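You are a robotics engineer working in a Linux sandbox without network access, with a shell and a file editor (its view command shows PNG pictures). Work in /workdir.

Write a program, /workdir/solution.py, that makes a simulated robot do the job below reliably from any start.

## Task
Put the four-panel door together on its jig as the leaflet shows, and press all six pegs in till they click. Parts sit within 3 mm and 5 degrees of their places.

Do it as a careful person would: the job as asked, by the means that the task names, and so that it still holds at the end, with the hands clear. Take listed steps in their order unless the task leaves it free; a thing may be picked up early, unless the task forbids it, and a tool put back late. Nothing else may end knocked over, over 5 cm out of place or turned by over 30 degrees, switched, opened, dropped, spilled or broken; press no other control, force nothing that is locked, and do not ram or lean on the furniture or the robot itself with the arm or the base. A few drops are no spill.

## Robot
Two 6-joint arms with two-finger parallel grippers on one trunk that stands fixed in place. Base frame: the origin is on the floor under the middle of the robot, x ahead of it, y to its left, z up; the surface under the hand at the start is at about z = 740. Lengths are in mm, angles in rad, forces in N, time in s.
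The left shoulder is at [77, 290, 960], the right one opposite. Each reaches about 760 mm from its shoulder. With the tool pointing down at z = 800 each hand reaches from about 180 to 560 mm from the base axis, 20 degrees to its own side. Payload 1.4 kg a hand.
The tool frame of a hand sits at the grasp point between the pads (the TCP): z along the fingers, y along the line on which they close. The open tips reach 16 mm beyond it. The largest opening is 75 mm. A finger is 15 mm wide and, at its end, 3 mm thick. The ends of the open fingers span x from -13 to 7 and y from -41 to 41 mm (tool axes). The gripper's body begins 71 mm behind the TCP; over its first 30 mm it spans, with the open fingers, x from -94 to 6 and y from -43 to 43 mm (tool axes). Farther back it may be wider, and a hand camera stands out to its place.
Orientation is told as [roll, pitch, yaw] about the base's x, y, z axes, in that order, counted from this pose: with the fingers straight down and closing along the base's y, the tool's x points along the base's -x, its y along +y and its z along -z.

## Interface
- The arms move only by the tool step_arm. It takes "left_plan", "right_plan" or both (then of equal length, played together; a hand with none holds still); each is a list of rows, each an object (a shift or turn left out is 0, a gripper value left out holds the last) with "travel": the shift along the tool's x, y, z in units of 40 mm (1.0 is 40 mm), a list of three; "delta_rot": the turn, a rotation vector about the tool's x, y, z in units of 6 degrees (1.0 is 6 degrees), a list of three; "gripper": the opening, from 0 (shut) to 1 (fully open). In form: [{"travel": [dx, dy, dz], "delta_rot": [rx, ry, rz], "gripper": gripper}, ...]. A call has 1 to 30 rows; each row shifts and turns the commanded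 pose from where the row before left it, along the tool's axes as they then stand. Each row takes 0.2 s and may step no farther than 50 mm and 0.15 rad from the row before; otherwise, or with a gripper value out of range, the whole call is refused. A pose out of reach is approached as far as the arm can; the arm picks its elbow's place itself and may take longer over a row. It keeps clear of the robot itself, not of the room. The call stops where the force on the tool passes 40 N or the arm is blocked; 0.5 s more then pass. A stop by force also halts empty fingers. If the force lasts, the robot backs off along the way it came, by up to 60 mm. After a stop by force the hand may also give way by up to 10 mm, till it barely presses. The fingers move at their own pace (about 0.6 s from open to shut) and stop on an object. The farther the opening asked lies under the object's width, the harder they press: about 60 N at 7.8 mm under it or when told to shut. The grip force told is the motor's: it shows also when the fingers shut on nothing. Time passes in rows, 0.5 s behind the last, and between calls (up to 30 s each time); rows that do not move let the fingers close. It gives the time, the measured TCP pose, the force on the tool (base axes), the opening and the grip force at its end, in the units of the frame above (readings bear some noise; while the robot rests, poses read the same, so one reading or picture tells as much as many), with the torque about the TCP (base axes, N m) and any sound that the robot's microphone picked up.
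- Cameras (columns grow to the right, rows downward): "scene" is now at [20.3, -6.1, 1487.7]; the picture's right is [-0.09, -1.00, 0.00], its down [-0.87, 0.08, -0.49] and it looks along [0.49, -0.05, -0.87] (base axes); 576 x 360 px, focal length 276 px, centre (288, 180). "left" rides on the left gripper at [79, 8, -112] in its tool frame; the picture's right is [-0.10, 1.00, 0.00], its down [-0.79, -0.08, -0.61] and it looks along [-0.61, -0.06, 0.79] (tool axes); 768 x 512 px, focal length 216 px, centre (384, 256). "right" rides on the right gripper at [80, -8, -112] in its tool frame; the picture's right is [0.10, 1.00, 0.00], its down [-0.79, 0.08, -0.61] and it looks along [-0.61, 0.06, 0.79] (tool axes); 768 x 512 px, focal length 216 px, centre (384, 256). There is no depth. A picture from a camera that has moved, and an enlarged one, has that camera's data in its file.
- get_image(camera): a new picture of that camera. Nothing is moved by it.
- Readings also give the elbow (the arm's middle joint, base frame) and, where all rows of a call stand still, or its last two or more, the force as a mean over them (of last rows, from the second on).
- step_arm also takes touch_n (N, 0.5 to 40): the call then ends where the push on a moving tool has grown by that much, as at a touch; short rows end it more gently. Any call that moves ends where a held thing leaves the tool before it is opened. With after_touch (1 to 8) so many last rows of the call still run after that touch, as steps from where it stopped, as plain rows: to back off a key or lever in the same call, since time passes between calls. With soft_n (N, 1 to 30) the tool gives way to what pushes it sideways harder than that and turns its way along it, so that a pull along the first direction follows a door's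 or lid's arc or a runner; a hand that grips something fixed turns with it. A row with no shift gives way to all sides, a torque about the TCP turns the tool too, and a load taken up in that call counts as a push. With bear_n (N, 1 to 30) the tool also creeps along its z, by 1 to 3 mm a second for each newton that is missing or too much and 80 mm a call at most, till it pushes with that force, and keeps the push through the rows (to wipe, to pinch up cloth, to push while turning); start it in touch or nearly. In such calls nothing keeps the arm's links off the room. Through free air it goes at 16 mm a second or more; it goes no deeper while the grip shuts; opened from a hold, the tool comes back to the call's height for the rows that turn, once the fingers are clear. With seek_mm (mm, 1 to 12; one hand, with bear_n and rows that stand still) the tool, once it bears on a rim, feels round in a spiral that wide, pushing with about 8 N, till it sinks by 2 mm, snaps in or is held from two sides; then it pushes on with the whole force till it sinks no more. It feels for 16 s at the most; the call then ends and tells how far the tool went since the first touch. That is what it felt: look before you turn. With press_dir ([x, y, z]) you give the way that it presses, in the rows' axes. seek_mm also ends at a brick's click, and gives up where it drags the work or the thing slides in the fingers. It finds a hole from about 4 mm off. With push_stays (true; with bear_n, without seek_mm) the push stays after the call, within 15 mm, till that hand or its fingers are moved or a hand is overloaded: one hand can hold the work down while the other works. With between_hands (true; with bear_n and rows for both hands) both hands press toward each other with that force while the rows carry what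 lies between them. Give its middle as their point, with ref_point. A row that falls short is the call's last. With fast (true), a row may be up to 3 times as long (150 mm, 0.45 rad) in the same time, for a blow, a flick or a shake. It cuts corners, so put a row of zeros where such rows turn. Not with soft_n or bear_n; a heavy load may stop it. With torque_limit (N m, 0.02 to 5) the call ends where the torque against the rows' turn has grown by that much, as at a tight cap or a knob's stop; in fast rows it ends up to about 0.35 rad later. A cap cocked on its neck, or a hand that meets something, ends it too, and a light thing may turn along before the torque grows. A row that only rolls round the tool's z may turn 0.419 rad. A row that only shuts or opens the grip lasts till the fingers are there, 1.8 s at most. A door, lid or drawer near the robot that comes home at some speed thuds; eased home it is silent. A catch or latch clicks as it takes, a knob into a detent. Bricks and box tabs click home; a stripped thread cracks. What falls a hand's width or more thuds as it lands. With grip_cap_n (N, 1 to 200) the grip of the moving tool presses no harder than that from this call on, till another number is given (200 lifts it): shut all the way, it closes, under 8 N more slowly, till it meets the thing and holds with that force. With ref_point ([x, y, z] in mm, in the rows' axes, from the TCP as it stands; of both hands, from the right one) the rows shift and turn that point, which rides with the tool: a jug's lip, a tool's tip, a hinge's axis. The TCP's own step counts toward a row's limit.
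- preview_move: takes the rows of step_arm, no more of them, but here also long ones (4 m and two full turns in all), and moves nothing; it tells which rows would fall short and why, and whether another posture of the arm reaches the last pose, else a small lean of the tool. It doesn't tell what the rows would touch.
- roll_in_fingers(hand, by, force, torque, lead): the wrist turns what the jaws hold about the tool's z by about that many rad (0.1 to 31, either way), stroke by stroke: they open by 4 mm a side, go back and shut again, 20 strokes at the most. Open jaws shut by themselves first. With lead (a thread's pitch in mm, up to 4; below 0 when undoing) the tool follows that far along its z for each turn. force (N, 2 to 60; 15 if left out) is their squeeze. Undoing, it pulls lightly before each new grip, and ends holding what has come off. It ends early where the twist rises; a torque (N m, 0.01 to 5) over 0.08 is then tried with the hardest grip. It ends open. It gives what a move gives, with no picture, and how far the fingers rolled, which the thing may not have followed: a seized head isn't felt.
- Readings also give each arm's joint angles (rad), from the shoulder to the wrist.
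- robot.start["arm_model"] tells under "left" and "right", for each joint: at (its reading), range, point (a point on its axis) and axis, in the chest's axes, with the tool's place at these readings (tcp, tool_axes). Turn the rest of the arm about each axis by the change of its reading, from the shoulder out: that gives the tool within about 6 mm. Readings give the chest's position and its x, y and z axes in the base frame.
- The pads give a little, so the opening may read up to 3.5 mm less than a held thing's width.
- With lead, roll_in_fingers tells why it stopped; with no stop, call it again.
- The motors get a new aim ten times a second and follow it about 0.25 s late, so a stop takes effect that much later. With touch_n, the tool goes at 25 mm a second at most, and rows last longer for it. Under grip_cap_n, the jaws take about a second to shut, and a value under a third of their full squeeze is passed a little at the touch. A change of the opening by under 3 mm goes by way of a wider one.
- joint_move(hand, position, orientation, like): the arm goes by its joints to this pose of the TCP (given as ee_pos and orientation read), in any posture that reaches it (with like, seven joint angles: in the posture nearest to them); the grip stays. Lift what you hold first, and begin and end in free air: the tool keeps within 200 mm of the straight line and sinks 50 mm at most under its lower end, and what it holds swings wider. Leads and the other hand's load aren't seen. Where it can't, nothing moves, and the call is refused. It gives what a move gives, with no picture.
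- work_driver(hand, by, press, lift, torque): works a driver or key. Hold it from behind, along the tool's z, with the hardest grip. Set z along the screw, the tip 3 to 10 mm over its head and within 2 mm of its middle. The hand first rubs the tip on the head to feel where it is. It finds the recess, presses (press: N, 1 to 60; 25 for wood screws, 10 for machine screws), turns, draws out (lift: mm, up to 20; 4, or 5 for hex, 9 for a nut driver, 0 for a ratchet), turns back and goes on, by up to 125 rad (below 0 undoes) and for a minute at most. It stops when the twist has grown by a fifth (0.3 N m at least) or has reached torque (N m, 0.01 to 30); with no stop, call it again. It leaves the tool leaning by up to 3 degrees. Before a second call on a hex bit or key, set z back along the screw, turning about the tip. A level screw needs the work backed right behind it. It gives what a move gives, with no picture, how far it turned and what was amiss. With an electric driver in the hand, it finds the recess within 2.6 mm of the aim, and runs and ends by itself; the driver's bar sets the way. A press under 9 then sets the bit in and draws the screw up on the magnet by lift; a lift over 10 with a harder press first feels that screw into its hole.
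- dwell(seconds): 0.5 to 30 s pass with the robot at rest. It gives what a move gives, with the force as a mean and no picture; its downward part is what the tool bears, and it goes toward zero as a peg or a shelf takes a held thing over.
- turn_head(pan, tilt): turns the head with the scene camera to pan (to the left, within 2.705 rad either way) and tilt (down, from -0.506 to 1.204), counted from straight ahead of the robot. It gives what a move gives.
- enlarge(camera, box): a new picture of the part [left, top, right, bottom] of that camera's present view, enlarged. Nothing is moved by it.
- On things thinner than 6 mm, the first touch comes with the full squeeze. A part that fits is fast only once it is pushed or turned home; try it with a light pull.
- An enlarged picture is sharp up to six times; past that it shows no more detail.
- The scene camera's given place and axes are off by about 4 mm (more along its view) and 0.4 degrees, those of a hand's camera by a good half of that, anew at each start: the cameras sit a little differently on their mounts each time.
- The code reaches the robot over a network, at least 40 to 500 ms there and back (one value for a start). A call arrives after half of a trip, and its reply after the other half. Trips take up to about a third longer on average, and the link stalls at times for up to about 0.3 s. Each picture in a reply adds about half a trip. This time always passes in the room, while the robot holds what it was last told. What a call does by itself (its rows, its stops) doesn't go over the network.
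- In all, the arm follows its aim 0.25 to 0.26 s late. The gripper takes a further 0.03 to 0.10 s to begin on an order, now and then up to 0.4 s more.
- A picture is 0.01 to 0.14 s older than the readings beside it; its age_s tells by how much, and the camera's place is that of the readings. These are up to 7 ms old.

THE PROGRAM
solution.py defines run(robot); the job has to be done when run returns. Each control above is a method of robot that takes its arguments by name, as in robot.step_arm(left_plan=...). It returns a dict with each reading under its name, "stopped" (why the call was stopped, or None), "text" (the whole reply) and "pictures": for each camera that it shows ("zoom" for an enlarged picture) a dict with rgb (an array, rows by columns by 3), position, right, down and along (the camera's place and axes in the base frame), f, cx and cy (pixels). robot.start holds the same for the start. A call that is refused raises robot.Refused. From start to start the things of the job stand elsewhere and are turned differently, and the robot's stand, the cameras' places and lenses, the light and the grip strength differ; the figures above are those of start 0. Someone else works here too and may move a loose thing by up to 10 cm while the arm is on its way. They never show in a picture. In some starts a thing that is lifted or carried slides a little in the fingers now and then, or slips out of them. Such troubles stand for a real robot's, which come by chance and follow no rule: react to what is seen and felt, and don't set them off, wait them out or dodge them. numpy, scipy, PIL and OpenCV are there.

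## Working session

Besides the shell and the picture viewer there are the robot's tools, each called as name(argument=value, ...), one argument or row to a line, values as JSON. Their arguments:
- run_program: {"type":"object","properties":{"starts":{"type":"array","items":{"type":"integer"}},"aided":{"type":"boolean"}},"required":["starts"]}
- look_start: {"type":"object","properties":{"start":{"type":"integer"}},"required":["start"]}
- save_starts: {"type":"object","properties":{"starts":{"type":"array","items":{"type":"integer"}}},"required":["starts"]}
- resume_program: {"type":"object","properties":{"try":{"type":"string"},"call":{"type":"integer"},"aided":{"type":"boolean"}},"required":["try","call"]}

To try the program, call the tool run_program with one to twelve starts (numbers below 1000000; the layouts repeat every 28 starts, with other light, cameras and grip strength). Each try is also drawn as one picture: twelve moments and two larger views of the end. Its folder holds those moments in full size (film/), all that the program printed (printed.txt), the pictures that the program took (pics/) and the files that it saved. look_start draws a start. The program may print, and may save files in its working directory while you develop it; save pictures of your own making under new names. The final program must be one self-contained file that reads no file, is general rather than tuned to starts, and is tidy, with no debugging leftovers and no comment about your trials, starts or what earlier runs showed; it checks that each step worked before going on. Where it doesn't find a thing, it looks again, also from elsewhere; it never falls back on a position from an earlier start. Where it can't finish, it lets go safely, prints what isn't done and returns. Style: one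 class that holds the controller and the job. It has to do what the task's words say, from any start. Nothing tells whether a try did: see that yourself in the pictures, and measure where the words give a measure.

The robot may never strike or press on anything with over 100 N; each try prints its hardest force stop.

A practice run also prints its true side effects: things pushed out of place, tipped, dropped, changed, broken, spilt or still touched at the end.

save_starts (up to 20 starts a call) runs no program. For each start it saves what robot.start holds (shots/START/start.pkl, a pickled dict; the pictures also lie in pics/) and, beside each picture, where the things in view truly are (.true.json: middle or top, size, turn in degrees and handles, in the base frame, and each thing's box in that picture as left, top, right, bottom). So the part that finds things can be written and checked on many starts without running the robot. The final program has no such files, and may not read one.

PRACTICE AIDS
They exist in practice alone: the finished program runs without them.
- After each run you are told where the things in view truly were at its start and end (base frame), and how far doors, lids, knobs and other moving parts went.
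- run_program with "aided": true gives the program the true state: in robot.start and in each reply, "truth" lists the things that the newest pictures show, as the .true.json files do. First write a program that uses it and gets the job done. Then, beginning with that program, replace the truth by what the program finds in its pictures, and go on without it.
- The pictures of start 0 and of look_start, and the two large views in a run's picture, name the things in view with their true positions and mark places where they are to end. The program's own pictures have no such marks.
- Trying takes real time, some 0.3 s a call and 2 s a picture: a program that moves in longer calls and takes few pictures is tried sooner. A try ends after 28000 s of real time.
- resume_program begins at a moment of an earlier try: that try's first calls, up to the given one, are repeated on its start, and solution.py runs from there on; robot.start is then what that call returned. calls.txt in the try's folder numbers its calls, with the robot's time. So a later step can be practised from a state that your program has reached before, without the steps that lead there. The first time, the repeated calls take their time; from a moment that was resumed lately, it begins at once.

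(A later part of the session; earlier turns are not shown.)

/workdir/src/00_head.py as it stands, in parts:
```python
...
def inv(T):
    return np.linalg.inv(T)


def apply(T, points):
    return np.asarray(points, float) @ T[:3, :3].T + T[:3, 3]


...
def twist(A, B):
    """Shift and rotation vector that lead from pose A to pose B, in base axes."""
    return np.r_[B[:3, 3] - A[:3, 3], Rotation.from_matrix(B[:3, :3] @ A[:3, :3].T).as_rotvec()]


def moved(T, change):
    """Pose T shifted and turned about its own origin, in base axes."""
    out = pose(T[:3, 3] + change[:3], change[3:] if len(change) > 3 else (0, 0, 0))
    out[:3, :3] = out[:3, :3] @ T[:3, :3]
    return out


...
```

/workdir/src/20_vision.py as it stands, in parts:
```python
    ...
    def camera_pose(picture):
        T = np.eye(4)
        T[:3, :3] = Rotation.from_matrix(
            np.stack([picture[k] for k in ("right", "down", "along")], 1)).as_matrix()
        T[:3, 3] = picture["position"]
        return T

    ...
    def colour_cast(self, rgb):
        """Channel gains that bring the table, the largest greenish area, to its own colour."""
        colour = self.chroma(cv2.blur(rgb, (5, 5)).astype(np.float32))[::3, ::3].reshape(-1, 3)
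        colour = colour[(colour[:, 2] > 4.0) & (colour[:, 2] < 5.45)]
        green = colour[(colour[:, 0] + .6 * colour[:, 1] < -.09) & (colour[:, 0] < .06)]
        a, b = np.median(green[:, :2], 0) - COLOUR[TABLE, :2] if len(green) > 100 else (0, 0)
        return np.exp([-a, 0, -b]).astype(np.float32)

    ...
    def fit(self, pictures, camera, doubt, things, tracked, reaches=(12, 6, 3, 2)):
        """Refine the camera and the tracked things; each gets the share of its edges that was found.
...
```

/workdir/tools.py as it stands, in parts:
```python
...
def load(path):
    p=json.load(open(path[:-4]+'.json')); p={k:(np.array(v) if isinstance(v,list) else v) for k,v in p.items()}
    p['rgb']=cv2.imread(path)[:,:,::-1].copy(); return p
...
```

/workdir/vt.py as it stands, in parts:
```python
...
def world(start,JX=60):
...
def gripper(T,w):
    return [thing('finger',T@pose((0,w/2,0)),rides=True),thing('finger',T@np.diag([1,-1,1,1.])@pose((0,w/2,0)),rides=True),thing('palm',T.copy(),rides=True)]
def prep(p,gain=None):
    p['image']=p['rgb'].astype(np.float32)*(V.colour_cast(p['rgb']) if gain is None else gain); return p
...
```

```bash
cd /workdir; head -14 runs/010*/printed.txt; cat > t5.py <<'E'
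from vt import *
np.set_printoptions(precision=1,suppress=True,linewidth=200)
M,log=pickle.load(open(glob.glob('runs/010*/log.pkl')[0],'rb')); gain=V.colour_cast(load('shots/0/pics/000_left.png')['rgb'])
d=np.r_[[-1.6,5.6,0],np.radians([3,0,-7.3])]
for tag,p,read,cmd,F in log:
    prep(p,gain); T=V.camera_pose(p)@inv(M); T1=moved(T,d); W=world(0)
    r=V.fit([p],T1@M,[8,8,8,.05,.05,.05],W+gripper(T1,0),W); T2=r.camera@inv(M); d=twist(T,T2)
    print(tag,F,'read',T[:3,3],'err',d[:3],np.degrees(d[3:]),'tip',apply(T2,[6.4,0,15.5]),W[0].found,W[0].shown)
E
python3 t5.py
```

```text
plain [[3.2 0.7 0.9 2.  1.6 0.6 0.5]
 [2.  0.5 0.7 1.4 1.  0.6 0.5]
 [5.8 1.2 0.9 0.9 1.1 1.2 1.3]] [0.64, 0.16, 0.2, 0.3, 0.23, 0.13, 0.13]
tanh [[1.8 1.  1.  0.7 0.8 0.6 0.4]
 [1.9 0.9 0.6 0.9 0.5 1.  0.8]
 [6.1 1.8 1.6 1.6 1.6 1.6 1.5]] [0.65, 0.27, 0.22, 0.2, 0.19, 0.18, 0.17]
tanh2 [[2.  1.2 1.1 0.7 0.6 0.5 0.5]
 [1.6 0.9 0.6 0.7 0.5 0.6 0.6]
 [5.8 2.5 1.7 1.4 1.4 1.  1. ]] [0.74, 0.3, 0.21, 0.15, 0.15, 0.12, 0.12]
[450.  60. 779.] [451.4  58.2 786.2] [-0.3 -0.4  0.4] None
[450.  60. 773.] [451.9  58.2 780.7] [ 0.4  0.  -0.3] None
[450.  60. 767.] [451.9  57.5 774.6] [ 0.3  0.2 -0.5] None
[450.  60. 761.] [452.   57.8 769.1] [0.4 0.2 1. ] None
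[450.  60. 755.] [452.   57.4 767.5] [-0.4  1.1  4.6] None
down [ 0.4  0.  -0.3] read [451.9  58.  780.8] err [-0.4  8.2 -0.5] [ 3.3  0.7 -7.1] tip [449.9  67.2 763.6] 270 304
down [0.4 0.2 1. ] read [452.2  57.9 768.9] err [-0.6  7.9  0. ] [ 3.2  0.7 -7.2] tip [449.9  66.8 752.3] 247 277
down [0.2 0.2 7.2] read [452.4  57.2 767.3] err [-0.7  8.4  0.4] [ 3.2  0.6 -7.1] tip [450.1  66.6 751. ] 247 272
down [-2.8  1.2 13.3] read [452.3  57.2 766.2] err [-0.6  8.4  1.5] [ 3.2  0.6 -7.1] tip [450.1  66.6 751. ] 251 274
down [-5.6  2.9 17.4] read [452.4  57.2 765.3] err [-0.7  8.4  2.3] [ 3.2  0.5 -7.2] tip [450.1  66.6 751. ] 237 275
down [-7.3  3.6 22.4] read [452.4  57.  764.6] err [-0.8  8.6  3. ] [ 3.2  0.5 -7.1] tip [450.   66.6 751. ] 239 274
down [-8.9  4.1 29.1] read [452.5  56.9 763.7] err [-0.7  8.6  3.9] [ 3.2  0.6 -7.2] tip [450.1  66.6 751. ] 241 275
touch [-0.2  0.4 -0.6] read [497.8  56.2 798.8] err [-1.   6.9 -1.4] [ 3.2  0.8 -7.3] tip [495.1  64.1 780.8] 369 380
fwd [-2.3  1.5  0.9] read [515.4  53.6 814.8] err [-1.2  5.3 -0.7] [ 3.3  0.7 -7.3] tip [512.8  59.7 797.4] 389 395
fwd [-3.1  0.7 -0.4] read [533.3  54.1 815.7] err [-1.3  5.2 -1. ] [ 3.3  0.7 -7.3] tip [530.6  60.2 798. ] 392 401
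fwd [-3.4  1.6  0. ] read [549.   55.1 816.1] err [-1.3  5.  -1.4] [ 3.3  0.8 -7.3] tip [546.4  61.1 798. ] 395 407
fwd [-2.   1.6  0. ] read [560.7  56.6 809.2] err [-6.7  8.  -4.2] [ 3.4  1.3 -7.3] tip [552.4  65.7 788.4] 390 400
fwd [-0.7  0.   0.2] read [562.5  57.7 811.2] err [-6.3  7.3 -2.8] [ 3.3  0.9 -7.3] tip [554.7  66.  791.8] 398 408
fwd [ 0.5  0.1 -0.4] read [562.9  58.9 811. ] err [-6.1  7.5 -2.6] [ 3.3  0.9 -7.3] tip [555.3  67.4 791.7] 401 409
fwd [ 0.2 -0.6 -0.4] read [563.6  60.3 810.8] err [-6.2  7.4 -2.5] [ 3.3  0.9 -7.3] tip [555.9  68.8 791.7] 402 410
```

```bash
cd /workdir && ls && cat build.py && wc -l src/* && cat src/00_head.py src/10_init.py
```

```text
build.py
exp
exp_base.py
pics
plot.py
runs
shots
solution.py
src
start0
t1.py
t2.py
t3.py
t4.py
t5.py
tmp
tools.py
vt.py
import sys,glob
s="".join(open(f).read()+("\n\n" if '00_' in f else "") for f in sorted(glob.glob('src/[0-8]*.py')))
tail=open(sys.argv[1]).read() if len(sys.argv)>1 else open('src/90_run.py').read()
open('solution.py','w').write(s.rstrip('\n')+"\n\n\n"+tail)
compile(open('solution.py').read(),'solution.py','exec')
  141 src/00_head.py
   49 src/10_init.py
  254 src/20_vision.py
   31 src/30_kin.py
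  475 total
"""Assemble the four-panel door on its jig and peg it.

Every part is found by fitting its edges to the pictures. The hand cameras are
located against the jig and the parts in the same way, so all moves are made in
one frame that does not depend on the arms' own readings.
"""
import itertools
from types import SimpleNamespace

import cv2
import numpy as np
from scipy.spatial.transform import Rotation

HANDS = ("left", "right")
TABLE_Z = 740.0
BOARD, THICK = 8.0, 17.8
DOOR_TOP = BOARD + THICK
PEG_LENGTH, PEG_RADIUS = 34.0, 4.0
RAIL_PITCH = 112.0
HOLE_INSET = 9.3
RACK_PITCH = 36.0

# The arms: shoulder offset, upper arm, forearm and its kink, wrist link, TCP from the wrist centre.
SHOULDER, UPPER_ARM, FOREARM, KINK, WRIST_LINK = 20.0, 264.0, 252.2, 0.2402, 74.0
TOOL = np.array([44.0, 0, 166.4])
DOWN = np.diag([-1.0, 1, -1, 1])
LEVER = np.array([1, 1, 1, 150, 150, 150])

# Materials: log(R/G), log(B/G) and log(G), in light that shows the gripper neutral.
TABLE, MAT, WOOD, ORANGE, FENCE, RACK, PEG, METAL, HOLE, GRIPPER = range(10)
COLOUR = np.array([[-.09, -.15, 0], [.18, -.19, -.75], [.18, -.30, 0], [.33, -.78, -.15],
                   [.19, -.36, -.25], [.17, -.33, -.65], [.40, -.28, -.95], [.08, -.04, -1.0],
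                   [.20, -.35, -.8], [0, 0, -1.05]])
SPREAD = np.array([[.05, .06], [.05, .06], [.06, .10], [.08, .18], [.06, .10], [.08, .13],
                   [.13, .13], [.10, .10], [.20, .25], [.05, .06]])


def pose(xyz=(0, 0, 0), turn=(0, 0, 0)):
    """A 4x4 pose from a position and a rotation vector."""
    T = np.eye(4)
    T[:3, :3] = Rotation.from_rotvec(np.array(turn, float)).as_matrix()
    T[:3, 3] = xyz
    return T


def flat(x, y, z=0.0, yaw=0.0):
    return pose((x, y, z), (0, 0, yaw))


def inv(T):
    return np.linalg.inv(T)


def apply(T, points):
    return np.asarray(points, float) @ T[:3, :3].T + T[:3, 3]


def yaw_of(T):
    return np.arctan2(T[1, 0] - T[0, 1], T[0, 0] + T[1, 1])


def wrap(angle):
    return (angle + np.pi) % (2 * np.pi) - np.pi


def unit(v):
    return v / (np.linalg.norm(v, axis=-1, keepdims=True) + 1e-12)


def twist(A, B):
    """Shift and rotation vector that lead from pose A to pose B, in base axes."""
    return np.r_[B[:3, 3] - A[:3, 3], Rotation.from_matrix(B[:3, :3] @ A[:3, :3].T).as_rotvec()]


def moved(T, change):
    """Pose T shifted and turned about its own origin, in base axes."""
    out = pose(T[:3, 3] + change[:3], change[3:] if len(change) > 3 else (0, 0, 0))
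    out[:3, :3] = out[:3, :3] @ T[:3, :3]
    return out


def block(material, lower, z0, z1, upper=None):
    """A solid between two rectangles (x0, x1, y0, y1) at heights z0 and z1."""
    corners = [(r[i], r[j], z) for r, z in ((lower, z0), (upper or lower, z1))
               for i, j in ((0, 2), (1, 2), (1, 3), (0, 3))]
    return material, np.array(corners, float)


def centred(a, b):
    return -a / 2, a / 2, -b / 2, b / 2


def shape(blocks, holes=()):
    """Face planes and edge samples of a thing made of blocks, with round holes on top."""
    faces = ((0, 3, 2, 1), (4, 5, 6, 7), (0, 1, 5, 4), (1, 2, 6, 5), (2, 3, 7, 6), (3, 0, 4, 7))
    planes, edges = [], []
    for _, c in blocks:
        normals = [unit(np.cross(c[f[2]] - c[f[0]], c[f[3]] - c[f[1]])) for f in faces]
        planes.append([np.r_[n, -n @ c[list(f)].mean(0)] for n, f in zip(normals, faces)])
        for (f, n), (g, m) in itertools.combinations(zip(faces, normals), 2):
            ends = sorted(set(f) & set(g))
            if len(ends) == 2:
                a, b = c[ends]
                length = np.linalg.norm(b - a)
                count = int(length / min(1.5 + length / 60, 5))
                edges += [np.r_[a + (b - a) * (k + .5) / count, unit(b - a), n, m] for k in range(count)]
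    ring = np.linspace(0, 2 * np.pi, 14, endpoint=False)
    rims = [(x + r * np.cos(a), y + r * np.sin(a), z, -np.sin(a), np.cos(a), 0)
            for x, y, z, r in holes for a in ring]
    return SimpleNamespace(planes=np.array(planes), materials=np.array([m for m, _ in blocks]),
                           edges=np.array(edges), rims=np.array(rims).reshape(-1, 6),
                           corners=np.vstack([c for _, c in blocks]))


def stile_holes(x, z):
    return [(x, k * RAIL_PITCH, z, 4.05) for k in (-1, 0, 1)]


# Parts lie with x pointing the way they are slid in; a one-sided rail has its groove at +y.
# The jig's origin is on the table, under the middle of the fixed stile's grooved face.
SHAPES = {
    "jig": shape([block(MAT, (-174, 54.5, -150, 150), 0, BOARD),
                  block(WOOD, (0, 34.1, -129, 129), BOARD, DOOR_TOP),
                  block(FENCE, (34.1, 52.5, -134.7, 134.7), BOARD, DOOR_TOP + .3),
                  block(METAL, (23.8, 51, 48.5, 63.5), DOOR_TOP + .3, 31.8),
                  block(METAL, (23.8, 51, -63.5, -48.5), DOOR_TOP + .3, 31.8)],
                 stile_holes(HOLE_INSET, DOOR_TOP)),
    "rack": shape([block(RACK, centred(227.6, 27.7), 0, 15.2)]),
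    "stile": shape([block(WOOD, centred(34.1, 258), 0, THICK)], stile_holes(17 - HOLE_INSET, THICK)),
    "rail": shape([block(WOOD, centred(109.2, 33.7), 0, THICK), block(WOOD, centred(153.4, 21.8), 6.6, 11.3)],
                  [(x, 0, 11.3, 4.4) for x in (-65, 65)]),
    "muntin": shape([block(WOOD, centred(21.7, 77), 0, THICK), block(WOOD, centred(9.3, 88.2), 6.6, 11.3)]),
    "panel": shape([block(ORANGE, centred(54.7, 88.5), 6.8, 11.2),
                    block(ORANGE, centred(41, 75), 11.2, THICK, centred(27, 60)),
                    block(ORANGE, centred(27, 60), 0, 6.8, centred(41, 75))]),
    "peg": shape([block(PEG, centred(6.4, 6.4), 0, PEG_LENGTH)]),
    "finger": shape([block(GRIPPER, (-32, 8, -1, 9), -10, 18, (-6, 8, -1, 4)),
                     block(GRIPPER, (-70, 13, 2, 27), -62, -10, (-32, 8, -1, 9)),
                     block(GRIPPER, (-70, 13, 2, 27), -100, -62)]),
    "palm": shape([block(GRIPPER, (-94, 8, -48, 48), -220, -60)]),
}
class DoorAssembly:
    """Controller and job."""

    def __init__(self, robot):
        self.robot = robot
        self.things = []
        self.arms = {}
        for name in HANDS:
            model = robot.start["arm_model"][name]
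            self.arms[name] = SimpleNamespace(
                name=name, side=1 if name == "right" else -1, limits=np.delete(model["range"], 2, 0),
                base=np.r_[model["point"][0][:2], 0] + robot.start["chest position"],
                looks=[], travelled=0.0, read=None, held=None, grasp=None)
        self.note(robot.start)
        self.gains = {name: self.colour_cast(p["rgb"]) for name, p in robot.start["pictures"].items()}
        for arm in self.arms.values():
            arm.command = arm.read.copy()
            arm.mount = inv(arm.read) @ self.camera_pose(robot.start["pictures"][arm.name])

    def note(self, reply):
        """Take over the readings of a reply."""
        for name, arm in self.arms.items():
            read = pose(reply[name + "_ee_pos"])
            read[:3, :3] = Rotation.from_euler("xyz", reply[name + "_orientation"]).as_matrix() @ DOWN[:3, :3]
            if arm.read is not None:
                arm.travelled += np.linalg.norm(twist(arm.read, read) * LEVER)
            arm.read = read
            arm.width = reply[name + "_gripper_width"]
            arm.force = np.array(reply[name + "_wrist_force"])
        return reply

    def play(self, arm, poses, grip=None, **options):
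        """Send commanded poses, one a row. Returns the reply of the last call."""
        rows, last = [], arm.command
        for T in poses:
            step = inv(last) @ T
            rows.append({"travel": (step[:3, 3] / 40).tolist(),
                         "delta_rot": (Rotation.from_matrix(step[:3, :3]).as_rotvec(degrees=True) / 6).tolist()})
            last = T
        if grip is not None:
            rows[0]["gripper"] = float(np.clip(grip / 75, 0, 1))
        for k in range(0, len(rows), 30):
            reply = self.note(self.robot.step_arm(**{arm.name + "_plan": rows[k:k + 30]}, **options))
            if reply["stopped"]:
                arm.command = arm.read.copy()
                return reply
        arm.command = last
        return reply
```

```bash
cd /workdir && cat src/20_vision.py src/30_kin.py
```

```text
    # ---------------------------------------------------------------- fitting pictures

    @staticmethod
    def camera_pose(picture):
        T = np.eye(4)
        T[:3, :3] = Rotation.from_matrix(
            np.stack([picture[k] for k in ("right", "down", "along")], 1)).as_matrix()
        T[:3, 3] = picture["position"]
        return T

    @staticmethod
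    def project(picture, camera, points):
        p = (np.asarray(points, float) - camera[:3, 3]) @ camera[:3, :3]
        return p[..., :2] / np.maximum(p[..., 2:], 1) * picture["f"] + (picture["cx"], picture["cy"])

    @staticmethod
    def rays(picture, camera, pixels):
        d = (np.asarray(pixels, float) - (picture["cx"], picture["cy"])) / picture["f"]
        return np.concatenate([d, np.ones_like(d[..., :1])], -1) @ camera[:3, :3].T

    @staticmethod
    def sample(image, pixels):
        """Image values at pixel positions of any array shape."""
        at = (np.asarray(pixels) - .5).astype(np.float32).reshape(-1, 2)
        grid = np.resize(at, (len(at) // 1024 + 1, 1024, 2))
        out = cv2.remap(image, grid, None, cv2.INTER_LINEAR, borderMode=cv2.BORDER_REPLICATE)
        return out.reshape(-1, *image.shape[2:])[:len(at)].reshape(*np.shape(pixels)[:-1], *image.shape[2:])

    @staticmethod
    def chroma(rgb):
        log = np.log(np.maximum(rgb, 0) + 2)
        return np.stack([log[..., 0] - log[..., 1], log[..., 2] - log[..., 1], log[..., 1]], -1)

    @staticmethod
    def mismatch(colour, material):
        """Squared distance of a chroma from a material's."""
        return (((colour[..., :2] - COLOUR[material, :2]) / SPREAD[material]) ** 2).sum(-1)

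    def colour_cast(self, rgb):
        """Channel gains that bring the table, the largest greenish area, to its own colour."""
        colour = self.chroma(cv2.blur(rgb, (5, 5)).astype(np.float32))[::3, ::3].reshape(-1, 3)
        colour = colour[(colour[:, 2] > 4.0) & (colour[:, 2] < 5.45)]
        green = colour[(colour[:, 0] + .6 * colour[:, 1] < -.09) & (colour[:, 0] < .06)]
        a, b = np.median(green[:, :2], 0) - COLOUR[TABLE, :2] if len(green) > 100 else (0, 0)
        return np.exp([-a, 0, -b]).astype(np.float32)

    @staticmethod
    def cast(origin, directions, things):
        """Depth, material, face normal and owner of what each ray meets first."""
        with np.errstate(divide="ignore", invalid="ignore"):
            depth = np.where(directions[:, 2] < 0, (TABLE_Z - origin[2]) / directions[:, 2], 1e5)
            material, owner = np.full(len(depth), TABLE), np.full(len(depth), -1)
            normal = np.tile([0., 0, 1], (len(depth), 1))
            along = unit(directions)
            for index, thing in enumerate(things):
                form = SHAPES[thing.kind]
                corners = apply(thing.pose, form.corners) - origin
                middle = corners.mean(0)
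                size = ((corners - middle) ** 2).sum(1).max()
                near = np.flatnonzero(middle @ middle - (along @ middle) ** 2 < size)
                for plane, stuff in zip(form.planes @ inv(thing.pose), form.materials):
                    rate = directions[near] @ plane[:, :3].T
                    t = -(plane[:, :3] @ origin + plane[:, 3]) / rate
                    entries = np.where(rate < 0, t, -np.inf)
                    enter, leave = entries.max(1), np.where(rate >= 0, t, np.inf).min(1)
                    hit = (enter < leave) & (enter > 0) & (enter < depth[near])
                    at = near[hit]
                    depth[at], material[at], owner[at] = enter[hit], stuff, index
                    normal[at] = unit(plane[entries[hit].argmax(1), :3])
        return depth, material, normal, owner

    @staticmethod
    def peg_outline(peg, eye):
        """Points and directions along both sides of a peg and round its visible ends."""
        axis = peg.pose[:3, 2]
        side = unit(np.cross(axis, peg.pose[:3, 3] - eye))
        away = np.cross(side, axis)
        rows = [np.r_[peg.pose[:3, 3] + axis * h + side * s * PEG_RADIUS, axis * s]
                for h in np.arange(3, PEG_LENGTH - 2, 1.0) for s in (-1, 1)]
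        for height, sign in ((0, -1), (PEG_LENGTH, 1)):
            for a in np.linspace(-.7, .7, 7):
                rim = sign * (away * np.cos(a) + side * np.sin(a)) * (PEG_RADIUS - 1)
                rows.append(np.r_[peg.pose[:3, 3] + axis * height + rim, unit(np.cross(rim, axis)) * -sign])
        return np.array(rows)

    def expected_edges(self, picture, camera, things, tracked):
        """The edge points of the tracked things that should show, and what lies on either side."""
        eye, rows = camera[:3, 3], []
        for index, thing in enumerate(things):
            if not any(thing is t for t in tracked):
                continue
            form, R = SHAPES[thing.kind], thing.pose[:3, :3]
            if thing.kind == "peg":
                outline = self.peg_outline(thing, eye)
                rows.append(np.c_[outline, np.tile([index, PEG], (len(outline), 1))])
                continue
            view = apply(inv(thing.pose), eye) - form.edges[:, :3]
            facing = ((view * form.edges[:, 6:9]).sum(1) > 0) | ((view * form.edges[:, 9:]).sum(1) > 0)
            for part, inner in ((form.edges[facing], -1), (form.rims, HOLE)):
                rows.append(np.c_[apply(thing.pose, part[:, :3]), part[:, 3:6] @ R.T,
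                                  np.tile([index, inner], (len(part), 1))])
        rows = np.vstack(rows)
        pixel = self.project(picture, camera, rows[:, :3])
        depth = (rows[:, :3] - eye) @ camera[:3, 2]
        size = np.array(picture["rgb"].shape[1::-1])
        keep = (depth > 30) & (pixel > 5).all(1) & (pixel < size - 5).all(1)
        rows, pixel, depth = rows[keep], pixel[keep], depth[keep]
        point, owner, inner = rows[:, :3], rows[:, 6].astype(int), rows[:, 7].astype(int)
        along = self.project(picture, camera, point + .1 * rows[:, 3:6]) - pixel
        across = unit(along)[:, ::-1] * (1, -1)
        step = (.5 * picture["f"] / depth)[:, None] * across
        hits = [self.cast(eye, self.rays(picture, camera, pixel + s * step), things) for s in (-1, 1)]
        (d0, m0, n0, o0), (d1, m1, n1, o1) = hits
        own0, own1 = (o0 == owner) & (abs(d0 - depth) < 4), (o1 == owner) & (abs(d1 - depth) < 4)
        shows = (own0 | own1) & (np.minimum(d0, d1) > depth - 3)
        shows = np.where(inner == PEG, np.minimum(d0, d1) > depth - 4.5, shows)
        m0, m1 = np.where(inner == PEG, PEG, m0), np.where(inner == HOLE, HOLE, m1)
        m0, m1 = np.where(inner == HOLE, WOOD, m0), np.where((inner == HOLE) & ~own0, WOOD, m1)
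        slope = n1[:, 2] - n0[:, 2]
        keep = shows & (m0 != GRIPPER) & (m1 != GRIPPER) & ((m0 != m1) | (abs(slope) > .5))
        keep &= (np.linalg.norm(along, axis=1) * depth / picture["f"] > .03) & (np.maximum(d0, d1) < 3e3)
        keep &= (m0 != m1) | (m0 == WOOD) | (m0 == ORANGE) | (m0 == RACK)
        step_up = COLOUR[m1, 2] - COLOUR[m0, 2] + .45 * slope
        return SimpleNamespace(point=point[keep], pixel=pixel[keep], across=across[keep], owner=owner[keep],
                               before=m0[keep], after=m1[keep], step=step_up[keep])

    def match_edges(self, picture, edges, reach):
        """Offset of each expected edge along its normal, and the trust in it."""
        pitch = max(1.0, reach / 10)
        image = cv2.GaussianBlur(picture["image"], (0, 0), .7 * pitch)
        offsets = np.arange(-round(reach / pitch) - 4, round(reach / pitch) + 5) * pitch
        line = edges.pixel[:, None] + offsets[None, :, None] * edges.across[:, None]
        aside = edges.across[:, None, ::-1] * (1, -1) * 1.3 * pitch
        profile = sum(self.sample(image, line + k * aside) for k in (-1, 0, 1)) / 3
        opponent = profile @ np.array([[.33, 2.5, 0], [.34, -2.5, -1.5], [.33, 0, 1.5]], np.float32)
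        slope = np.linalg.norm(opponent[:, 4:-2] - opponent[:, 2:-4], axis=-1)
        left, peak, right = slope[:, :-2], slope[:, 1:-1], slope[:, 2:]
        before = self.chroma(profile[:, :-8] + profile[:, 1:-7] + profile[:, 2:-6])
        after = self.chroma(profile[:, 6:-2] + profile[:, 7:-1] + profile[:, 8:])
        crease = (edges.before == edges.after)[:, None]
        rise = after[..., 2] - before[..., 2]
        cost = self.mismatch(before, edges.before[:, None]) + self.mismatch(after, edges.after[:, None])
        cost += ((rise - edges.step[:, None]) / .35) ** 2
        cost += 20 * (crease & (rise * np.sign(edges.step[:, None]) < .07))
        contrast = peak / (profile[:, 4:-4].mean(-1) + 15)
        score = 2 * np.log(contrast + 1e-3) - cost / 2 - 1.5 * (offsets[4:-4] / reach) ** 2
        score[(peak < left) | (peak < right)] = -1e3
        best = np.arange(len(score)), score.argmax(1)
        bend = np.minimum(left[best] + right[best] - 2 * peak[best], -1e-3)
        offset = offsets[4:-4][best[1]] + pitch * np.clip((left[best] - right[best]) / (2 * bend), -.5, .5)
        trust = np.clip(contrast[best] / .15 - .25, 0, 1) * np.clip((16 - cost[best]) / 8, 0, 1)
        return offset, trust * (score[best] > -100) * np.where(crease[:, 0], .5, 1)

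    def likeness(self, picture, blur):
        """One map for each material: how much each pixel looks like it."""
        colour = self.chroma(cv2.GaussianBlur(picture["image"], (0, 0), 1.0))
        maps = np.stack([np.exp(-self.mismatch(colour, m) / 2 - ((colour[..., 2] - 4.9 - COLOUR[m, 2]) / .45) ** 2 / 2)
                         / SPREAD[m].prod() for m in range(len(COLOUR))], -1)
        maps[..., HOLE] = 0
        maps[..., WOOD] += maps[..., FENCE]
        maps[..., FENCE] = 0
        maps /= maps.sum(-1, keepdims=True) + .5
        maps[..., FENCE] = maps[..., WOOD]
        return cv2.GaussianBlur(maps.astype(np.float32), (0, 0), blur)

    def aim_roughly(self, picture, camera, things, tracked, pivot, span):
        """Turn the camera about the pivot, up to span rad, till the outlines fall into place."""
        edges = self.expected_edges(picture, camera, things, tracked)
        pick = np.flatnonzero((edges.before != edges.after) & (edges.after != HOLE))
        if len(pick) < 20:
            return camera
        pick = pick[::len(pick) // 300 + 1]
        point, across = edges.point[pick], edges.across[pick]
        for width, blur in ((span, 2.5), (span / 4, 1.5)):
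            maps = self.likeness(picture, blur)
            height, length = maps.shape[:2]
            steps = np.linspace(-width, width, 15)
            turns = np.array(list(itertools.product(steps, steps, steps[1::2])))
            local = np.einsum("kji,nj->kni", Rotation.from_rotvec(turns).as_matrix(), point - pivot) + pivot
            pixel, score = self.project(picture, camera, local), 0
            for side, own, other in ((-1, edges.before, edges.after), (1, edges.after, edges.before)):
                at = np.clip(pixel + side * 1.6 * blur * across, 0, (length - 1, height - 1)).astype(int)
                score += (maps[at[..., 1], at[..., 0], own[pick]] - maps[at[..., 1], at[..., 0], other[pick]]).mean(1)
            best = turns[np.argmax(score - .03 * ((turns / span) ** 2).sum(1))]
            camera = pose(pivot, best) @ pose(-pivot) @ camera
        return camera

    def fit(self, pictures, camera, doubt, things, tracked, reaches=(12, 6, 3, 2)):
        """Refine the camera and the tracked things; each gets the share of its edges that was found.

        doubt is the camera's spread (mm and rad, base axes). A thing's own doubt is in its own
        axes, or None where it is taken as known. Things that ride on the hand follow the camera.
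        """
        free = [t for t in tracked if t.doubt is not None]
        scale = np.concatenate([doubt] + [t.doubt for t in free]) + 1e-6
        total = np.zeros(len(scale))
        for reach in reaches:
            found = []
            for picture in pictures:
                edges = self.expected_edges(picture, camera, things, tracked)
                if len(edges.point):
                    span = reach * max(1, picture.get("zoom", 1) ** .7)
                    offset, edges.trust = self.match_edges(picture, edges, span)
                    edges.target = (edges.pixel * edges.across).sum(1) + offset
                    edges.local = np.array([apply(inv(t.pose), edges.point) for t in things])[
                        edges.owner, np.arange(len(offset))]
                    edges.picture, edges.noise = picture, span / reach * .5
                    found.append(edges)
            if not found:
                break
            for tight in (.7, .5, .35, .3):
                H, g = np.eye(len(scale)), -total / scale
                for edges in found:
                    J, edges.error = self.edge_errors(edges, camera, things, free)
                    weight = edges.trust / (1 + (edges.error / (2 * edges.noise * reach * tight)) ** 2) ** 2
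                    J *= scale
                    H += J.T @ (J * weight[:, None]) / (2 * edges.noise) ** 2
                    g -= J.T @ (weight * edges.error) / (2 * edges.noise) ** 2
                change = np.linalg.solve(H, g) * scale
                total += change
                shift = moved(camera, change[:6]) @ inv(camera)
                camera = shift @ camera
                for k, thing in enumerate(free, 1):
                    thing.pose = thing.pose @ pose(change[6 * k:6 * k + 3], change[6 * k + 3:6 * k + 6])
                for thing in things:
                    if thing.rides:
                        thing.pose = shift @ thing.pose
        spread = np.sqrt(np.diag(np.linalg.inv(H))) * scale if found else scale
        for k, thing in enumerate(free, 1):
            thing.spread = spread[6 * k:6 * k + 6]
        for index, thing in enumerate(things):
            good = [((abs(e.error) < 2.5 * e.noise) & (e.trust > .2))[(e.owner == index) & (e.before != e.after)]
                    for e in found]
            thing.shown, thing.found = sum(len(k) for k in good), sum(int(k.sum()) for k in good)
        return SimpleNamespace(camera=camera, spread=spread[:6], edges=found)

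    def edge_errors(self, edges, camera, things, free):
        """Distances of the model's edge points from the picture's edges, and their derivatives."""
        poses = np.array([t.pose for t in things])[edges.owner]
        arm = np.einsum("nij,nj->ni", poses[:, :3, :3], edges.local) + poses[:, :3, 3] - camera[:3, 3]
        p = arm @ camera[:3, :3]
        lateral = (edges.across * p[:, :2]).sum(1) / p[:, 2]
        picture = edges.picture
        error = lateral * picture["f"] + edges.across @ (picture["cx"], picture["cy"]) - edges.target
        pull = (np.c_[edges.across, -lateral] * picture["f"] / p[:, 2:]) @ camera[:3, :3].T
        J = np.zeros((len(arm), 6 + 6 * len(free)))
        still = ~np.array([t.rides for t in things])[edges.owner]
        J[:, :6] = -np.c_[pull, np.cross(arm, pull)] * still[:, None]
        for k, thing in enumerate(free, 1):
            own = edges.owner == next(i for i, t in enumerate(things) if t is thing)
            push = pull[own] @ thing.pose[:3, :3]
            J[own, 6 * k:6 * k + 6] = np.c_[push, np.cross(edges.local[own], push)]
        return J, error

    # ---------------------------------------------------------------- arm geometry

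    @staticmethod
    def forward(arm, q):
        """TCP pose at joint angles q."""
        s = arm.side
        steps = (pose(arm.base, (0, 0, s * q[0])), pose((SHOULDER, 0, 0), (0, q[1], 0)),
                 pose((0, 0, UPPER_ARM), (0, q[2] - KINK, 0)), pose((0, 0, FOREARM), (0, q[3] + KINK, 0)),
                 pose((0, 0, WRIST_LINK), (s * (q[4] - np.pi / 2), 0, 0)), pose(turn=(0, 0, s * q[5])), pose(TOOL))
        return np.linalg.multi_dot(steps)

    @staticmethod
    def joints(arm, T):
        """Joint angles for a TCP pose, and how far (rad) they stay from the arm's limits."""
        s = arm.side
        wrist = T[:3, 3] - T[:3, :3] @ TOOL - arm.base
        azimuth = np.arctan2(wrist[1], wrist[0])
        c, n = np.cos(azimuth), np.sin(azimuth)
        R = np.array([[c, n, 0], [-n, c, 0], [0, 0, 1]]) @ T[:3, :3]
        lean = np.arctan2(R[0, 2], R[2, 2]) % (2 * np.pi)
        across = np.array([np.cos(lean), 0, -np.sin(lean)])
        out = np.hypot(wrist[0], wrist[1]) - SHOULDER - WRIST_LINK * np.sin(lean)
        up = wrist[2] - WRIST_LINK * np.cos(lean)
        span = np.hypot(out, up)
        bend = np.arccos(np.clip((span ** 2 - UPPER_ARM ** 2 - FOREARM ** 2) / (2 * UPPER_ARM * FOREARM), -1, 1))
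        lift = np.arctan2(out, up) - np.arctan2(FOREARM * np.sin(bend), UPPER_ARM + FOREARM * np.cos(bend))
        q = np.array([s * azimuth, lift, bend + KINK, lean - lift - bend - KINK,
                      np.arccos(np.clip(s * R[1, 2], -1, 1)), s * np.arctan2(-across @ R[:, 1], across @ R[:, 0])])
        room = min((q - arm.limits[:, 0]).min(), (arm.limits[:, 1] - q).min())
        return q, min(room, (UPPER_ARM + FOREARM - span) / 150)
```

```bash
cd /workdir && cat vt.py tools.py exp/e2.py exp_base.py
```

```text
# offline vision harness
from tools import *
import importlib, types, time
def make(frags=('20_vision','30_kin'),head=None):
    src=(head or open('src/00_head.py').read())+"\nclass V:\n"+"".join(open(f'src/{f}.py').read() for f in frags)
    m=types.ModuleType('m'); exec(compile(src,'vsrc','exec'),m.__dict__); return m
m=make(); V=m.V(); globals().update({k:v for k,v in m.__dict__.items() if not k.startswith('__') and k!='V'})
def thing(kind,T,doubt=None,rides=False): return SimpleNamespace(kind=kind,pose=T,doubt=None if doubt is None else np.array(doubt,float),rides=rides)
LOOSE=[1,1,0,0,0,.02]
def truth(start):
    T={}
    for c in ('scene','left','right'):
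        for t in json.load(open(f'shots/{start%28}/pics/000_{c}.true.json'))['things']: T[(t['name'],tuple(t['centre']))]=t
    return list(T.values())
def world(start,JX=60):
    tr=truth(start); out=[]
    pg=min([t for t in tr if 'peg' in t['name']],key=lambda t:t['centre'][0])['centre']
    jx,jy=pg[0]+91+JX,pg[1]+194
    out.append(thing('jig',flat(jx,jy,740)))
    out.append(thing('rack',flat(pg[0]+90,pg[1],740),LOOSE))
    for k in range(6): out.append(thing('peg',flat(pg[0]+36*k,pg[1],744),[1,1,0,0,0,0]))
    for t in tr:
        kind={'end rail':'rail','lock rail':'rail','short muntin':'muntin','raised panel':'panel','loose door stile':'stile'}.get(t['name'])
        if kind:
            yaw=np.radians(t['yaw'])+(-np.pi/2 if kind=='rail' else np.pi/2)
            o=thing(kind,flat(*t['centre'][:2],740,yaw),LOOSE); o.name=t['name']; out.append(o)
    return out
def gripper(T,w):
    return [thing('finger',T@pose((0,w/2,0)),rides=True),thing('finger',T@np.diag([1,-1,1,1.])@pose((0,w/2,0)),rides=True),thing('palm',T.copy(),rides=True)]
def prep(p,gain=None):
    p['image']=p['rgb'].astype(np.float32)*(V.colour_cast(p['rgb']) if gain is None else gain); return p
def draw(p,res,s=2):
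    im=cv2.resize(p['rgb'][:,:,::-1],None,fx=s,fy=s,interpolation=cv2.INTER_CUBIC)
    for e in res.edges:
        if e.picture is p:
            for u,tr,er in zip(e.pixel,e.trust,e.error):
                c=(0,255,0) if tr>.2 and abs(er)<2.5*e.noise else (0,0,255) if tr>.2 else (255,128,0)
                cv2.circle(im,(int(u[0]*s*16-8),int(u[1]*s*16-8)),16,c,-1,cv2.LINE_AA,4)
    return im
def mkarm(h,start=0):
    am=pickle.load(open(f'shots/{start%28}/start.pkl','rb'))['arm_model'][h]
    return SimpleNamespace(side=-1 if h=='left' else 1,base=np.array([60,300 if h=='left' else -300,960.]),limits=np.delete(np.array(am['range']),2,0),at=np.delete(am['at'],2),tcp=am['tcp'])
import numpy as np, cv2, json, glob, os
def montage(paths, cols, out, scale=1.0, labels=None):
    ims=[cv2.imread(p) if isinstance(p,str) else p for p in paths]
    ims=[cv2.resize(i,None,fx=scale,fy=scale,interpolation=cv2.INTER_AREA if scale<1 else cv2.INTER_CUBIC) for i in ims]
    h=max(i.shape[0] for i in ims); w=max(i.shape[1] for i in ims)
    rows=(len(ims)+cols-1)//cols
    M=np.zeros((rows*h,cols*w,3),np.uint8)
    for k,i in enumerate(ims):
        r,c=divmod(k,cols); M[r*h:r*h+i.shape[0],c*w:c*w+i.shape[1]]=i
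        if labels: cv2.putText(M,str(labels[k]),(c*w+4,r*h+16),0,0.55,(0,255,255),2)
    cv2.imwrite(out,M)
def load(path):
    p=json.load(open(path[:-4]+'.json')); p={k:(np.array(v) if isinstance(v,list) else v) for k,v in p.items()}
    p['rgb']=cv2.imread(path)[:,:,::-1].copy(); return p
def proj(p,X):
    d=np.asarray(X,float)-p["position"]; z=d@p["along"]
    return np.stack([p["cx"]+p["f"]*(d@p["right"])/z,p["cy"]+p["f"]*(d@p["down"])/z],-1)
def back(p,u,z):
    u=np.asarray(u,float)
    d=p['along']+((u[...,0:1]-p['cx'])*p['right']+(u[...,1:2]-p['cy'])*p['down'])/p['f']
    return p['position']+d*((z-p['position'][2])/d[...,2:3])
def ortho(p,z,x0,x1,y0,y1,s=4,grid=10,gain=1.5):
    ys=np.arange(y1,y0,-1/s); xs=np.arange(x1,x0,-1/s)
    X,Y=np.meshgrid(xs,ys,indexing='ij'); u=proj(p,np.stack([X,Y,np.full_like(X,z)],-1)).astype(np.float32)-0.5
    im=cv2.remap(p['rgb'][:,:,::-1].copy(),u[...,0],u[...,1],cv2.INTER_CUBIC)
    im=np.clip(im*gain,0,255).astype(np.uint8)
    for x in range(int(np.ceil(x0/grid))*grid,int(x1),grid):
        r=int(round((x1-x)*s)); cv2.putText(im,str(x),(0,r),0,.35,(0,255,255),1)
        for y in range(int(np.ceil(y0/grid))*grid,int(y1),grid):
            c=int(round((y1-y)*s)); cv2.circle(im,(c,r),1,(255,255,0),-1)
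    for y in range(int(np.ceil(y0/grid))*grid,int(y1),grid*2):
        c=int(round((y1-y)*s)); cv2.putText(im,str(y),(c-8,10),0,.35,(0,255,255),1)
    return im
import pickle
from exp_base import rpy
def camT(p):
    T=np.eye(4); T[:3,:3]=np.stack([p['right'],p['down'],p['along']],1); T[:3,3]=p['position']; return T
def mount(start,h):
    d=pickle.load(open(f'shots/{start}/start.pkl','rb')); T=np.eye(4); T[:3,:3]=rpy(d[h+'_orientation']); T[:3,3]=d[h+'_ee_pos']
    return np.linalg.inv(T)@camT(d['pictures'][h])
import pickle,os,time
def run(robot):
    np.set_printoptions(precision=1,suppress=True,linewidth=200)
    c=DoorAssembly(robot); a=c.arms["left"]; log=[]
    rng=np.random.default_rng(0)
    T=pose((450,60,880),(0,-.3,0))@DOWN
    c.note(robot.joint_move(hand="left",position=[450,60,880],orientation=[0,-.3,0])); a.command=T
    band=np.array([5,15,8,8,8,6])*1e-3
    for mode in ("plain","tanh","tanh2"):
        E=[]
        for i in range(8):
            G=moved(T,np.r_[rng.uniform(-15,15,3),rng.uniform(-.05,.05,3)]); qg=c.joints(a,G)[0]
            c.play(a,[G]); e=[twist(G,a.read)]
            for k in range(5):
                q=c.joints(a,a.read)[0]; d=qg-q
                if mode=="plain": cmd=c.joints(a,a.command)[0]+d
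                elif mode=="tanh": cmd=qg+band*np.tanh(d/.004)
                else: cmd=c.joints(a,a.command)[0]+d; lag=cmd-qg; cmd=qg+lag+(band*np.sign(d)-lag)*np.tanh(abs(d)/.008)
                r=c.play(a,[c.forward(a,cmd)]); e.append(twist(G,a.read))
            r=c.play(a,[a.command]); e.append(twist(G,a.read))
            E.append(e)
        E=np.array(E); print(mode,np.sqrt((E[...,:3]**2).mean(0)).T,np.degrees(np.sqrt((E[...,3:]**2).mean((0,2)))).round(2).tolist())
    # stiffness: press shut fingers on the board
    def line(G,n,**k): 
        d=twist(a.command,G); S=a.command.copy(); return c.play(a,[moved(S,d*(i+1)/n) for i in range(n)],**k)
    G=pose((450,60,785),(0,-.3,0))@DOWN; line(G,6,grip=0); c.play(a,[a.command]*3)
    def shot(tag):
        p=robot.get_image(camera="left")["pictures"]["left"]; log.append((tag,p,a.read.copy(),a.command.copy(),a.force))
    for i in range(14):
        r=line(moved(a.command,[0,0,-6]),2); print(a.command[:3,3],a.read[:3,3],a.force,r["stopped"])
        if i%2==1: shot("down")
        if r["stopped"]: break
    G=pose((500,60,800),(0,-.3,0))@DOWN; line(G,6)
    r=line(moved(a.command,[0,0,-50]),10,touch_n=3); print(r["text"][:300]); shot("touch")
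    for i in range(2):
        r=c.play(a,[a.command]*2); print(a.read[:3,3],a.force)
    line(moved(a.command,[0,0,9]),2);print(a.read[:3,3],a.force)
    for i in range(14):
        r=line(moved(a.command,[8,0,0]),2); print(a.command[:3,3],a.read[:3,3],a.force,r["stopped"])
        if i%2==1: shot("fwd")
        if r["stopped"]: print(r["text"][:300]); break
    line(moved(a.command,[-30,0,30]),4)
    pickle.dump((a.mount,log),open("log.pkl","wb"))
import numpy as np, pickle, json
from scipy.spatial.transform import Rotation as Rot
R0=np.diag([-1.,1.,-1.])
def rpy(o): return Rot.from_euler("xyz",o).as_matrix()@R0
def proj(p,X):
    d=np.asarray(X,float)-p["position"]; z=d@p["along"]
    return np.stack([p["cx"]+p["f"]*(d@p["right"])/z,p["cy"]+p["f"]*(d@p["down"])/z],-1)
def zoom(robot,cam,pic,X,k=6):
    u=proj(pic,X); H,W=pic["rgb"].shape[:2]; w,h=W/k,H/k
    l=float(np.clip(u[0]-w/2,0,W-w)); t=float(np.clip(u[1]-h/2,0,H-h))
    return robot.enlarge(camera=cam,box=[l,t,l+w,t+h])
```

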